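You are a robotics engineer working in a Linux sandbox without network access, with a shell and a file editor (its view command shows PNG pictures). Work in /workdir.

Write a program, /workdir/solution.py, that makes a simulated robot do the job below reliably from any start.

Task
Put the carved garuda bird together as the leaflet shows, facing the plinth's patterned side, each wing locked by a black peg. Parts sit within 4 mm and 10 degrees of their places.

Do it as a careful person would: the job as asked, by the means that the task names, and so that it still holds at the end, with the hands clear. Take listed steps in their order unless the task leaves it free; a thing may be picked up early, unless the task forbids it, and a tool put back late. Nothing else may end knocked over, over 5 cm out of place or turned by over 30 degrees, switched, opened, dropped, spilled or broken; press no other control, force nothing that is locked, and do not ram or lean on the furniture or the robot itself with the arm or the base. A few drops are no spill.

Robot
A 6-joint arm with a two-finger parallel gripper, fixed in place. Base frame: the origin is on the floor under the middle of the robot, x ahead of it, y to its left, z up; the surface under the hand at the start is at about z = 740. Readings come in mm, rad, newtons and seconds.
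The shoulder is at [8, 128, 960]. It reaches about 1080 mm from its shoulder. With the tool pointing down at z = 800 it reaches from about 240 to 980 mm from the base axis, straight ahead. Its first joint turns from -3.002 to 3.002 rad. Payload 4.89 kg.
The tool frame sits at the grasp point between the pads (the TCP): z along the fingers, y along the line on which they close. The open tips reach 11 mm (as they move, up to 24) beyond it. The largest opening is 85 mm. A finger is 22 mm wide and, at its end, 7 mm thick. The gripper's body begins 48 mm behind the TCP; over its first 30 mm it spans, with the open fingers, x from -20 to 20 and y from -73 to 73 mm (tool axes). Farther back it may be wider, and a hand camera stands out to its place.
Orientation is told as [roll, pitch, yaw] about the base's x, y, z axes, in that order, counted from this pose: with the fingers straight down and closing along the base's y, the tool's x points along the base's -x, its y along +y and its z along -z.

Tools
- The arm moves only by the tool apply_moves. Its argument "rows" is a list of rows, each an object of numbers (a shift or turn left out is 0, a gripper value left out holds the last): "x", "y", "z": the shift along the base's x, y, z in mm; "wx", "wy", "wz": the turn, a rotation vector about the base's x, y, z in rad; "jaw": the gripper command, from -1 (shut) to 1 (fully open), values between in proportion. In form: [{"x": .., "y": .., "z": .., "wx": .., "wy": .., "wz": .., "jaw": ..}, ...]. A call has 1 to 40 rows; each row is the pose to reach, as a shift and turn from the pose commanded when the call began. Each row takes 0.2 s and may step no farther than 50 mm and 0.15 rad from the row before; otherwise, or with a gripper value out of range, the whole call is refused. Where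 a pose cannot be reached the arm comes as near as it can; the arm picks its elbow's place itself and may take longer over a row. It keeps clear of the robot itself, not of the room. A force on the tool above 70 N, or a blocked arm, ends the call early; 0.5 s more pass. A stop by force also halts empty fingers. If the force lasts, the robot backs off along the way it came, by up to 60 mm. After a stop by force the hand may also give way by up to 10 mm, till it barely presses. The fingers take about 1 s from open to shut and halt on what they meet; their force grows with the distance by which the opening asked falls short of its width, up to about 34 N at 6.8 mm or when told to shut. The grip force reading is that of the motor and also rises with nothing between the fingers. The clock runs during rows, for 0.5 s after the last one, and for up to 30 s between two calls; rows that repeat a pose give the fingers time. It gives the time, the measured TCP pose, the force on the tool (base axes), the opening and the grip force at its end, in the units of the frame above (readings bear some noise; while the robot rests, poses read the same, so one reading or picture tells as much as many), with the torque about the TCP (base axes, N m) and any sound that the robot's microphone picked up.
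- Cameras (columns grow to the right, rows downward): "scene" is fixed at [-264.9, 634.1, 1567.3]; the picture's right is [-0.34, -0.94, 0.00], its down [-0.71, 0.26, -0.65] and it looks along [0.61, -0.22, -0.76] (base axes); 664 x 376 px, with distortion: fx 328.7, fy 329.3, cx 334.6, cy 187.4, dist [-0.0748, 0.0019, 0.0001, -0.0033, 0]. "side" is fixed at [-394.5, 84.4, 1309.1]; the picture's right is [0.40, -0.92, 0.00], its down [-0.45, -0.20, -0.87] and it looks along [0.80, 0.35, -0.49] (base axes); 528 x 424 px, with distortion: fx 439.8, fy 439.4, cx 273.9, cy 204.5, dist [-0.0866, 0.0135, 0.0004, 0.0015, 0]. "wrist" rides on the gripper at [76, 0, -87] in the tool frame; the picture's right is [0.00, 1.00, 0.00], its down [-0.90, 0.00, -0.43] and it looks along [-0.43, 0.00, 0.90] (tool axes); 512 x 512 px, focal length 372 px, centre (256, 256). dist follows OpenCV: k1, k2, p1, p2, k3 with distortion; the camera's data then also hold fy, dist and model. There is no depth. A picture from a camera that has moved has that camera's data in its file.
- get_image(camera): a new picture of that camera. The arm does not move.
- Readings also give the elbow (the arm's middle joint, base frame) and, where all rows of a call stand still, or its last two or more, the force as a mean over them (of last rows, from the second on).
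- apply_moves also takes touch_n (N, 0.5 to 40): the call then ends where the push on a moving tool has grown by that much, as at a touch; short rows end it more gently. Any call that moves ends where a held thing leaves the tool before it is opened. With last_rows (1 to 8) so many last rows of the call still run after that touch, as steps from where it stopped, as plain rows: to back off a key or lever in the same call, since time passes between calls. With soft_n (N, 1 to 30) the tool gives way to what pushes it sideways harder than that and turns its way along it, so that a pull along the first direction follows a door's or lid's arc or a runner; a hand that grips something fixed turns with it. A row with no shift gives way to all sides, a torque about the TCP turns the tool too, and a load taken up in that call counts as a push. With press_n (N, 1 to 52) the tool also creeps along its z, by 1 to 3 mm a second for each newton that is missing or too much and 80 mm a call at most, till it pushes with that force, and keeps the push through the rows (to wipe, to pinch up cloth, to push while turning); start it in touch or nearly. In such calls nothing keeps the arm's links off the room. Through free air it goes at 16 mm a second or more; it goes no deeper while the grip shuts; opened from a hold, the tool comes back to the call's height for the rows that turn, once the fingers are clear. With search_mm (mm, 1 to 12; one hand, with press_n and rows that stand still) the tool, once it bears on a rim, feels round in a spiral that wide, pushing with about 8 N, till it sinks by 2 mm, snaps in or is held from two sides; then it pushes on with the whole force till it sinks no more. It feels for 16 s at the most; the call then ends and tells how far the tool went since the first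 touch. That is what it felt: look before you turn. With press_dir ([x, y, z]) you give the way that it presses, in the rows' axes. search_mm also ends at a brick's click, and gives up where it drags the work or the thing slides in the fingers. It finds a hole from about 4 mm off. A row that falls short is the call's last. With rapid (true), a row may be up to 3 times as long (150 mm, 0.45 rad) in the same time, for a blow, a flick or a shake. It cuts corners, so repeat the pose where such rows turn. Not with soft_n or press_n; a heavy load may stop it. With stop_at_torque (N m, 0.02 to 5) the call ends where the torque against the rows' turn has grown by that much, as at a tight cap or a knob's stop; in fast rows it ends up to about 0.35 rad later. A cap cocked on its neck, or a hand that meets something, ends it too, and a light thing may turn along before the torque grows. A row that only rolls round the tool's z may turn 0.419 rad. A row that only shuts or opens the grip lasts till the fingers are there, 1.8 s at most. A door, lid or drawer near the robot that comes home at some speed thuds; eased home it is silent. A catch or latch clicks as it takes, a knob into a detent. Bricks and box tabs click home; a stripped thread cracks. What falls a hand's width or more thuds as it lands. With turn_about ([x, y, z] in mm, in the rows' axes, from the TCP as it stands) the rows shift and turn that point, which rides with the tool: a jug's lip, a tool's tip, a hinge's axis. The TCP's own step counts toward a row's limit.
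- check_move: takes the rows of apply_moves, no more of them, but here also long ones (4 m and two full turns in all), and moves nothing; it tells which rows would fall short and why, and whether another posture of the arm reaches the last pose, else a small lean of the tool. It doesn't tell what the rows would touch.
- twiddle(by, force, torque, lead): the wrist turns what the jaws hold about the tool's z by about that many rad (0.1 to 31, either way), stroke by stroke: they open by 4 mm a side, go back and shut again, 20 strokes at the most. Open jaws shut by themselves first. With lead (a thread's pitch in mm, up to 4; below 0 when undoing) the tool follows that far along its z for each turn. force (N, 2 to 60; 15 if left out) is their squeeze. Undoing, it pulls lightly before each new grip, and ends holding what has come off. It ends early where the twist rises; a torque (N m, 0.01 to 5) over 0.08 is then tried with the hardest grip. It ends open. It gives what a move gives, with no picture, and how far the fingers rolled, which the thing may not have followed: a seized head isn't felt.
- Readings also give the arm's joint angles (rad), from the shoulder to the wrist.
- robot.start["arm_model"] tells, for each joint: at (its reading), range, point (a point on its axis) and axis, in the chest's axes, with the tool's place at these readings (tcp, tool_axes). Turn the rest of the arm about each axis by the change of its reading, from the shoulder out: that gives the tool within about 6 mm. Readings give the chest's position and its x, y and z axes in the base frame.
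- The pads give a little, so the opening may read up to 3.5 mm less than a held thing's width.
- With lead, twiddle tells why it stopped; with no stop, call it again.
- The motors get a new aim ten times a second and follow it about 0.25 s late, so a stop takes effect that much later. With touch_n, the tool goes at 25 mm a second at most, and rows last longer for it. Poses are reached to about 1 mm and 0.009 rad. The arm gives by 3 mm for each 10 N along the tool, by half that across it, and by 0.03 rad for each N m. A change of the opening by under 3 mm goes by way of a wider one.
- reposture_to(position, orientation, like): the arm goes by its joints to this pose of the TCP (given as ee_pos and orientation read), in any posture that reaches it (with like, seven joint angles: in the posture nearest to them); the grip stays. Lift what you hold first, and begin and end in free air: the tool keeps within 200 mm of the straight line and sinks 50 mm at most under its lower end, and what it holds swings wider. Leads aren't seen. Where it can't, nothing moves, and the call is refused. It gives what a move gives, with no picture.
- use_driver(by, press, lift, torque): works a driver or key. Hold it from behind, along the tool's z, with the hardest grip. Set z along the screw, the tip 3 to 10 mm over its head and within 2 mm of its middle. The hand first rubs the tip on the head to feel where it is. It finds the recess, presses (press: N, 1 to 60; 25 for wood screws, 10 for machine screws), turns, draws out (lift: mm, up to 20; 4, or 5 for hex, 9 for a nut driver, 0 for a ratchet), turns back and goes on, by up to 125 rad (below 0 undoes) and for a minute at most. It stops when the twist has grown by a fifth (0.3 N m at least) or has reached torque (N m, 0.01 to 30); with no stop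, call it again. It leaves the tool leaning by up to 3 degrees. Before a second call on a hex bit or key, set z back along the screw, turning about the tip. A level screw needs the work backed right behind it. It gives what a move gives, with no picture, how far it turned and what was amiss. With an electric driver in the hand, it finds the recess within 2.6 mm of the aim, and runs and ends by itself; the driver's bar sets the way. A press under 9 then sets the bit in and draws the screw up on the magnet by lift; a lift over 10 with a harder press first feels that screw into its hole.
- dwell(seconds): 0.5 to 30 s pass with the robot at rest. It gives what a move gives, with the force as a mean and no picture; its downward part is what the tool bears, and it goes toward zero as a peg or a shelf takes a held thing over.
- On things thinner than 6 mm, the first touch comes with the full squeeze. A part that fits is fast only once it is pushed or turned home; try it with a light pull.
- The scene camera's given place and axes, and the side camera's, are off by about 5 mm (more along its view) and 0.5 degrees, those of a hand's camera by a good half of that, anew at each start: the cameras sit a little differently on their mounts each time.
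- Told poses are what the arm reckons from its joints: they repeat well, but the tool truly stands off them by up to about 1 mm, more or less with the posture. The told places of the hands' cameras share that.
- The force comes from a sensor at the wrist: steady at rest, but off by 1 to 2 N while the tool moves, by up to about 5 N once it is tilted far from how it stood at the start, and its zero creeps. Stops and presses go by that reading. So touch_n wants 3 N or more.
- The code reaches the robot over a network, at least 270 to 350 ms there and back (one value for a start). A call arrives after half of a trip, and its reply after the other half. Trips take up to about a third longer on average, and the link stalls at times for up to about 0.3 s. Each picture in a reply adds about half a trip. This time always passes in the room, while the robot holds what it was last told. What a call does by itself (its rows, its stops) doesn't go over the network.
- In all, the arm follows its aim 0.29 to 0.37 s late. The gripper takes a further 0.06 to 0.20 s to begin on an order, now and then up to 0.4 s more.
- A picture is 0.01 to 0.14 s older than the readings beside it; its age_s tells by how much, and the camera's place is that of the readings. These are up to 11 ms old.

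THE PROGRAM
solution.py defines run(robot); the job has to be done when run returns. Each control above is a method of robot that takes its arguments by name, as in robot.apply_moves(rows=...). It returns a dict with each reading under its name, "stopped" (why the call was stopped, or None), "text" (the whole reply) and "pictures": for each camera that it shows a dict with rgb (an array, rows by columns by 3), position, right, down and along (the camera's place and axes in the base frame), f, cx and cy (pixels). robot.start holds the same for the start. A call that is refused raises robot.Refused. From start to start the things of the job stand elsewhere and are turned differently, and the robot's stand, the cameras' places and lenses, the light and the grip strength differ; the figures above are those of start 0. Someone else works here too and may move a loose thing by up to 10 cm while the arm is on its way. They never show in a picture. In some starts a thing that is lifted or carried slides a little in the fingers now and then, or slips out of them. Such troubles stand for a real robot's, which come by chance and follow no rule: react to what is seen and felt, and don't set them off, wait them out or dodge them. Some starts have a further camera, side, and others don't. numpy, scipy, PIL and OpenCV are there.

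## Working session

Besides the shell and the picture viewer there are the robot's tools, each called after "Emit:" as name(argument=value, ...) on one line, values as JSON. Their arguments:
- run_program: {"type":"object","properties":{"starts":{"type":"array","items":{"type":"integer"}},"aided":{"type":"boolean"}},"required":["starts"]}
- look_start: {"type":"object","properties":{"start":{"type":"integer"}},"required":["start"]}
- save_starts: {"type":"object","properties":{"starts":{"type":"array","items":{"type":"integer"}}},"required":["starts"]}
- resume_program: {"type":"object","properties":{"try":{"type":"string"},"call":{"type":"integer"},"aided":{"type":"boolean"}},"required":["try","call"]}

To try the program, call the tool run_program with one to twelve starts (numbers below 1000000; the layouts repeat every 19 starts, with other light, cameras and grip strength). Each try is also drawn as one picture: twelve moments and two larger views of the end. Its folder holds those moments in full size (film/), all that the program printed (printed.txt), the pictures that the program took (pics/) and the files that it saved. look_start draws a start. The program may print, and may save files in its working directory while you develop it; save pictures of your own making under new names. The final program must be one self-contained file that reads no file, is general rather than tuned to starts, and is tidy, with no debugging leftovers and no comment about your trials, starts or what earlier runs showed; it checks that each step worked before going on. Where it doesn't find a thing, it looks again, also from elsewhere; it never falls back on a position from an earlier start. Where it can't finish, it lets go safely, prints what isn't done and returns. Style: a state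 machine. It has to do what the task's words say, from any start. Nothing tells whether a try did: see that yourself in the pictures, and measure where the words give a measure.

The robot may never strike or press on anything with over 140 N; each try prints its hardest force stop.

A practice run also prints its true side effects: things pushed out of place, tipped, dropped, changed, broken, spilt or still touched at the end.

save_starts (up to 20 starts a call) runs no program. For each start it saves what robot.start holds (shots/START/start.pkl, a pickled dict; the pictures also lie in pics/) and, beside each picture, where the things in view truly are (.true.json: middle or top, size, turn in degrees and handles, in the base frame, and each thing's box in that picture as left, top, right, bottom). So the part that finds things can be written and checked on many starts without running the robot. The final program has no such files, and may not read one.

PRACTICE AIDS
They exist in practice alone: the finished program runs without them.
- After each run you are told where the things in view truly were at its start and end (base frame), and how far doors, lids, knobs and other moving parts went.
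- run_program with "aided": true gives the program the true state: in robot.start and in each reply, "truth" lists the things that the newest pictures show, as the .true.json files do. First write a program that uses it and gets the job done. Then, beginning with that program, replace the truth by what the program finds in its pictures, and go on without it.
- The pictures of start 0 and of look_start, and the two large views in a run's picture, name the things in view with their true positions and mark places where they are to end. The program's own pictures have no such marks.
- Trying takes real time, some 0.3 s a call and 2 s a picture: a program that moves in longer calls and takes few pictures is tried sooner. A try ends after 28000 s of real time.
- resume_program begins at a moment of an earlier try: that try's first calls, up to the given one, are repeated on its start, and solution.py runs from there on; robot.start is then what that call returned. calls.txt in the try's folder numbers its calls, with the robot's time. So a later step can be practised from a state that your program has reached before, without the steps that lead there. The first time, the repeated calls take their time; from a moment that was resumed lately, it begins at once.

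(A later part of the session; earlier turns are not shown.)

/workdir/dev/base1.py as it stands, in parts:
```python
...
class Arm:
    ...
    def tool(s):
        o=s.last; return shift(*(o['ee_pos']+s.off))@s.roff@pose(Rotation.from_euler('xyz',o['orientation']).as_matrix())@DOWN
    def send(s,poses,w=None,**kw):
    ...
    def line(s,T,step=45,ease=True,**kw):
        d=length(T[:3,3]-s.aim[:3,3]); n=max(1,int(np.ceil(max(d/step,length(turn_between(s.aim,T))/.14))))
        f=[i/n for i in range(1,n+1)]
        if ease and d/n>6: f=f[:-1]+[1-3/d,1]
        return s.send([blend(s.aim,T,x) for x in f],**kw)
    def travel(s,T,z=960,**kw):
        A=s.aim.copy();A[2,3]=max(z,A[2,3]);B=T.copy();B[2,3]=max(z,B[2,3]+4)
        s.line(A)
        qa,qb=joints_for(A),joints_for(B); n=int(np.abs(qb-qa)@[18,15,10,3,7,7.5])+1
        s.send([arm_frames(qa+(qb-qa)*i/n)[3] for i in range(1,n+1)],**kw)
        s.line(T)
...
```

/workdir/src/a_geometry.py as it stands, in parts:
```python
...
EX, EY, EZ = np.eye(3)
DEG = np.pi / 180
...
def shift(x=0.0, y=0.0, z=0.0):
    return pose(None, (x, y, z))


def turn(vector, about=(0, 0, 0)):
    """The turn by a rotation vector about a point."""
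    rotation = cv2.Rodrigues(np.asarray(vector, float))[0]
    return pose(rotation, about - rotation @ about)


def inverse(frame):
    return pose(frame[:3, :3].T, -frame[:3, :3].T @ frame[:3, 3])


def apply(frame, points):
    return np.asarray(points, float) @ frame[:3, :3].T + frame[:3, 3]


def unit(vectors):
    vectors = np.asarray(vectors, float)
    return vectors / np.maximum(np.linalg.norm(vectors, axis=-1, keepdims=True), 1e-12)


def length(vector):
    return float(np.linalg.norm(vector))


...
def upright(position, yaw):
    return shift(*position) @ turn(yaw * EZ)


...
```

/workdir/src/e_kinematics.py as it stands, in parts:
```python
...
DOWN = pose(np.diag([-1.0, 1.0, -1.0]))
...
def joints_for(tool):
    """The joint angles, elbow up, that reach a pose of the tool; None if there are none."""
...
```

View /workdir/tmp/r.png

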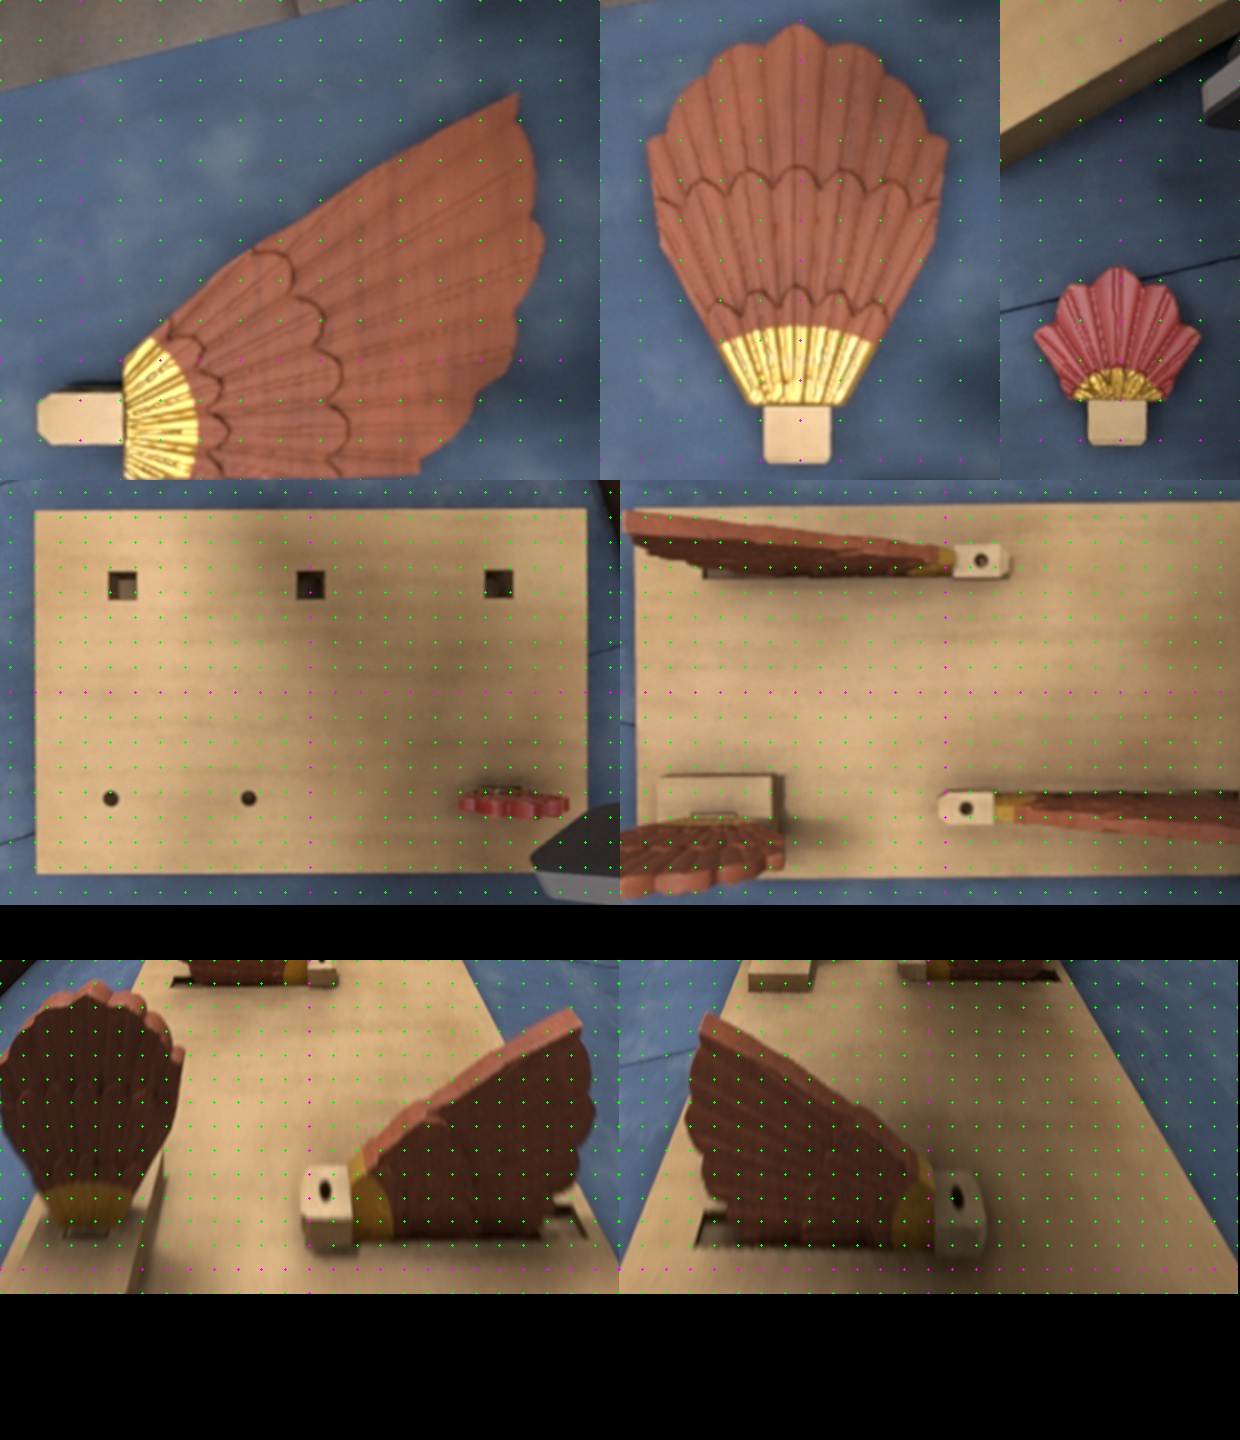

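```bash
cd /workdir && cat src/a_geometry.py src/e_kinematics.py dev/base1.py - > solution.py <<'EOF'
def run(robot):
    a=Arm(robot)
    T0=robot.start['truth']
    order=[t for n in('bird leg','carved bird body','carved wing','fan-shaped tail','bird neck','beaked bird head','red crest') for t in T0 if t['name']==n and t['tilt']<5]
    spec={'bird leg':((0,5,28),90,45),'carved bird body':((0,0,8),90,85),'carved wing':((-5,0,-12),0,35),'fan-shaped tail':((0,0,20),0,35),'bird neck':((0,0,22),0,45),'beaked bird head':((0,10,12),90,55),'red crest':((0,0,17),0,35)}
    for t in order:
        off,dy,w=spec[t['name']]
        G=upright(t['centre'],t['yaw']*DEG)@shift(*off)@turn(EZ*dy*DEG)@DOWN
        G=min([G,G@turn(EZ*np.pi)],key=lambda g:9 if joints_for(g) is None else abs(joints_for(g)[5]))
        if joints_for(shift(z=180)@G) is None or joints_for(G) is None: continue
        a.travel(shift(z=50)@G,940,w=w)
        def now(o=None):
            o=o or a.last
            return min([u for u in o['truth'] if u['name']==t['name']] or [t],key=lambda u:length(u['centre']-a.tool()[:3,3]))
        u=now(robot.get_image(camera='wrist'))
        if length(np.subtract(u['centre'],t['centre']))>2: print('MOVED',t,u); continue
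        def pr(s):
            u=now(); print('  ',s,a.last['clock'],np.round(apply(inverse(a.tool()),u['centre']),1),u['tilt'],a.last['width'],a.last['grip_force'],a.last['stopped'] and u)
            return a.last['stopped']
        print(t['name']); a.line(G,20); a.send([a.aim],w=0); pr('grip')
        bad=False
        d=np.r_[unit(np.array([400,400])-G[:2,3])*100,0]
        for s,P,st in(('z30',shift(z=30),10),('z80',shift(z=80),20),('z170',shift(z=170),30),('out',shift(*d)@shift(z=170),20),('back',shift(z=170),20),('down',shift(z=25),30)):
            a.line(P@G,st)
            if pr(s): bad=True; break
        if not bad: a.line(shift(z=.3)@G,3,touch_n=4)
        a.send([a.aim],w=w)
EOF
```

```text
(no output)
```

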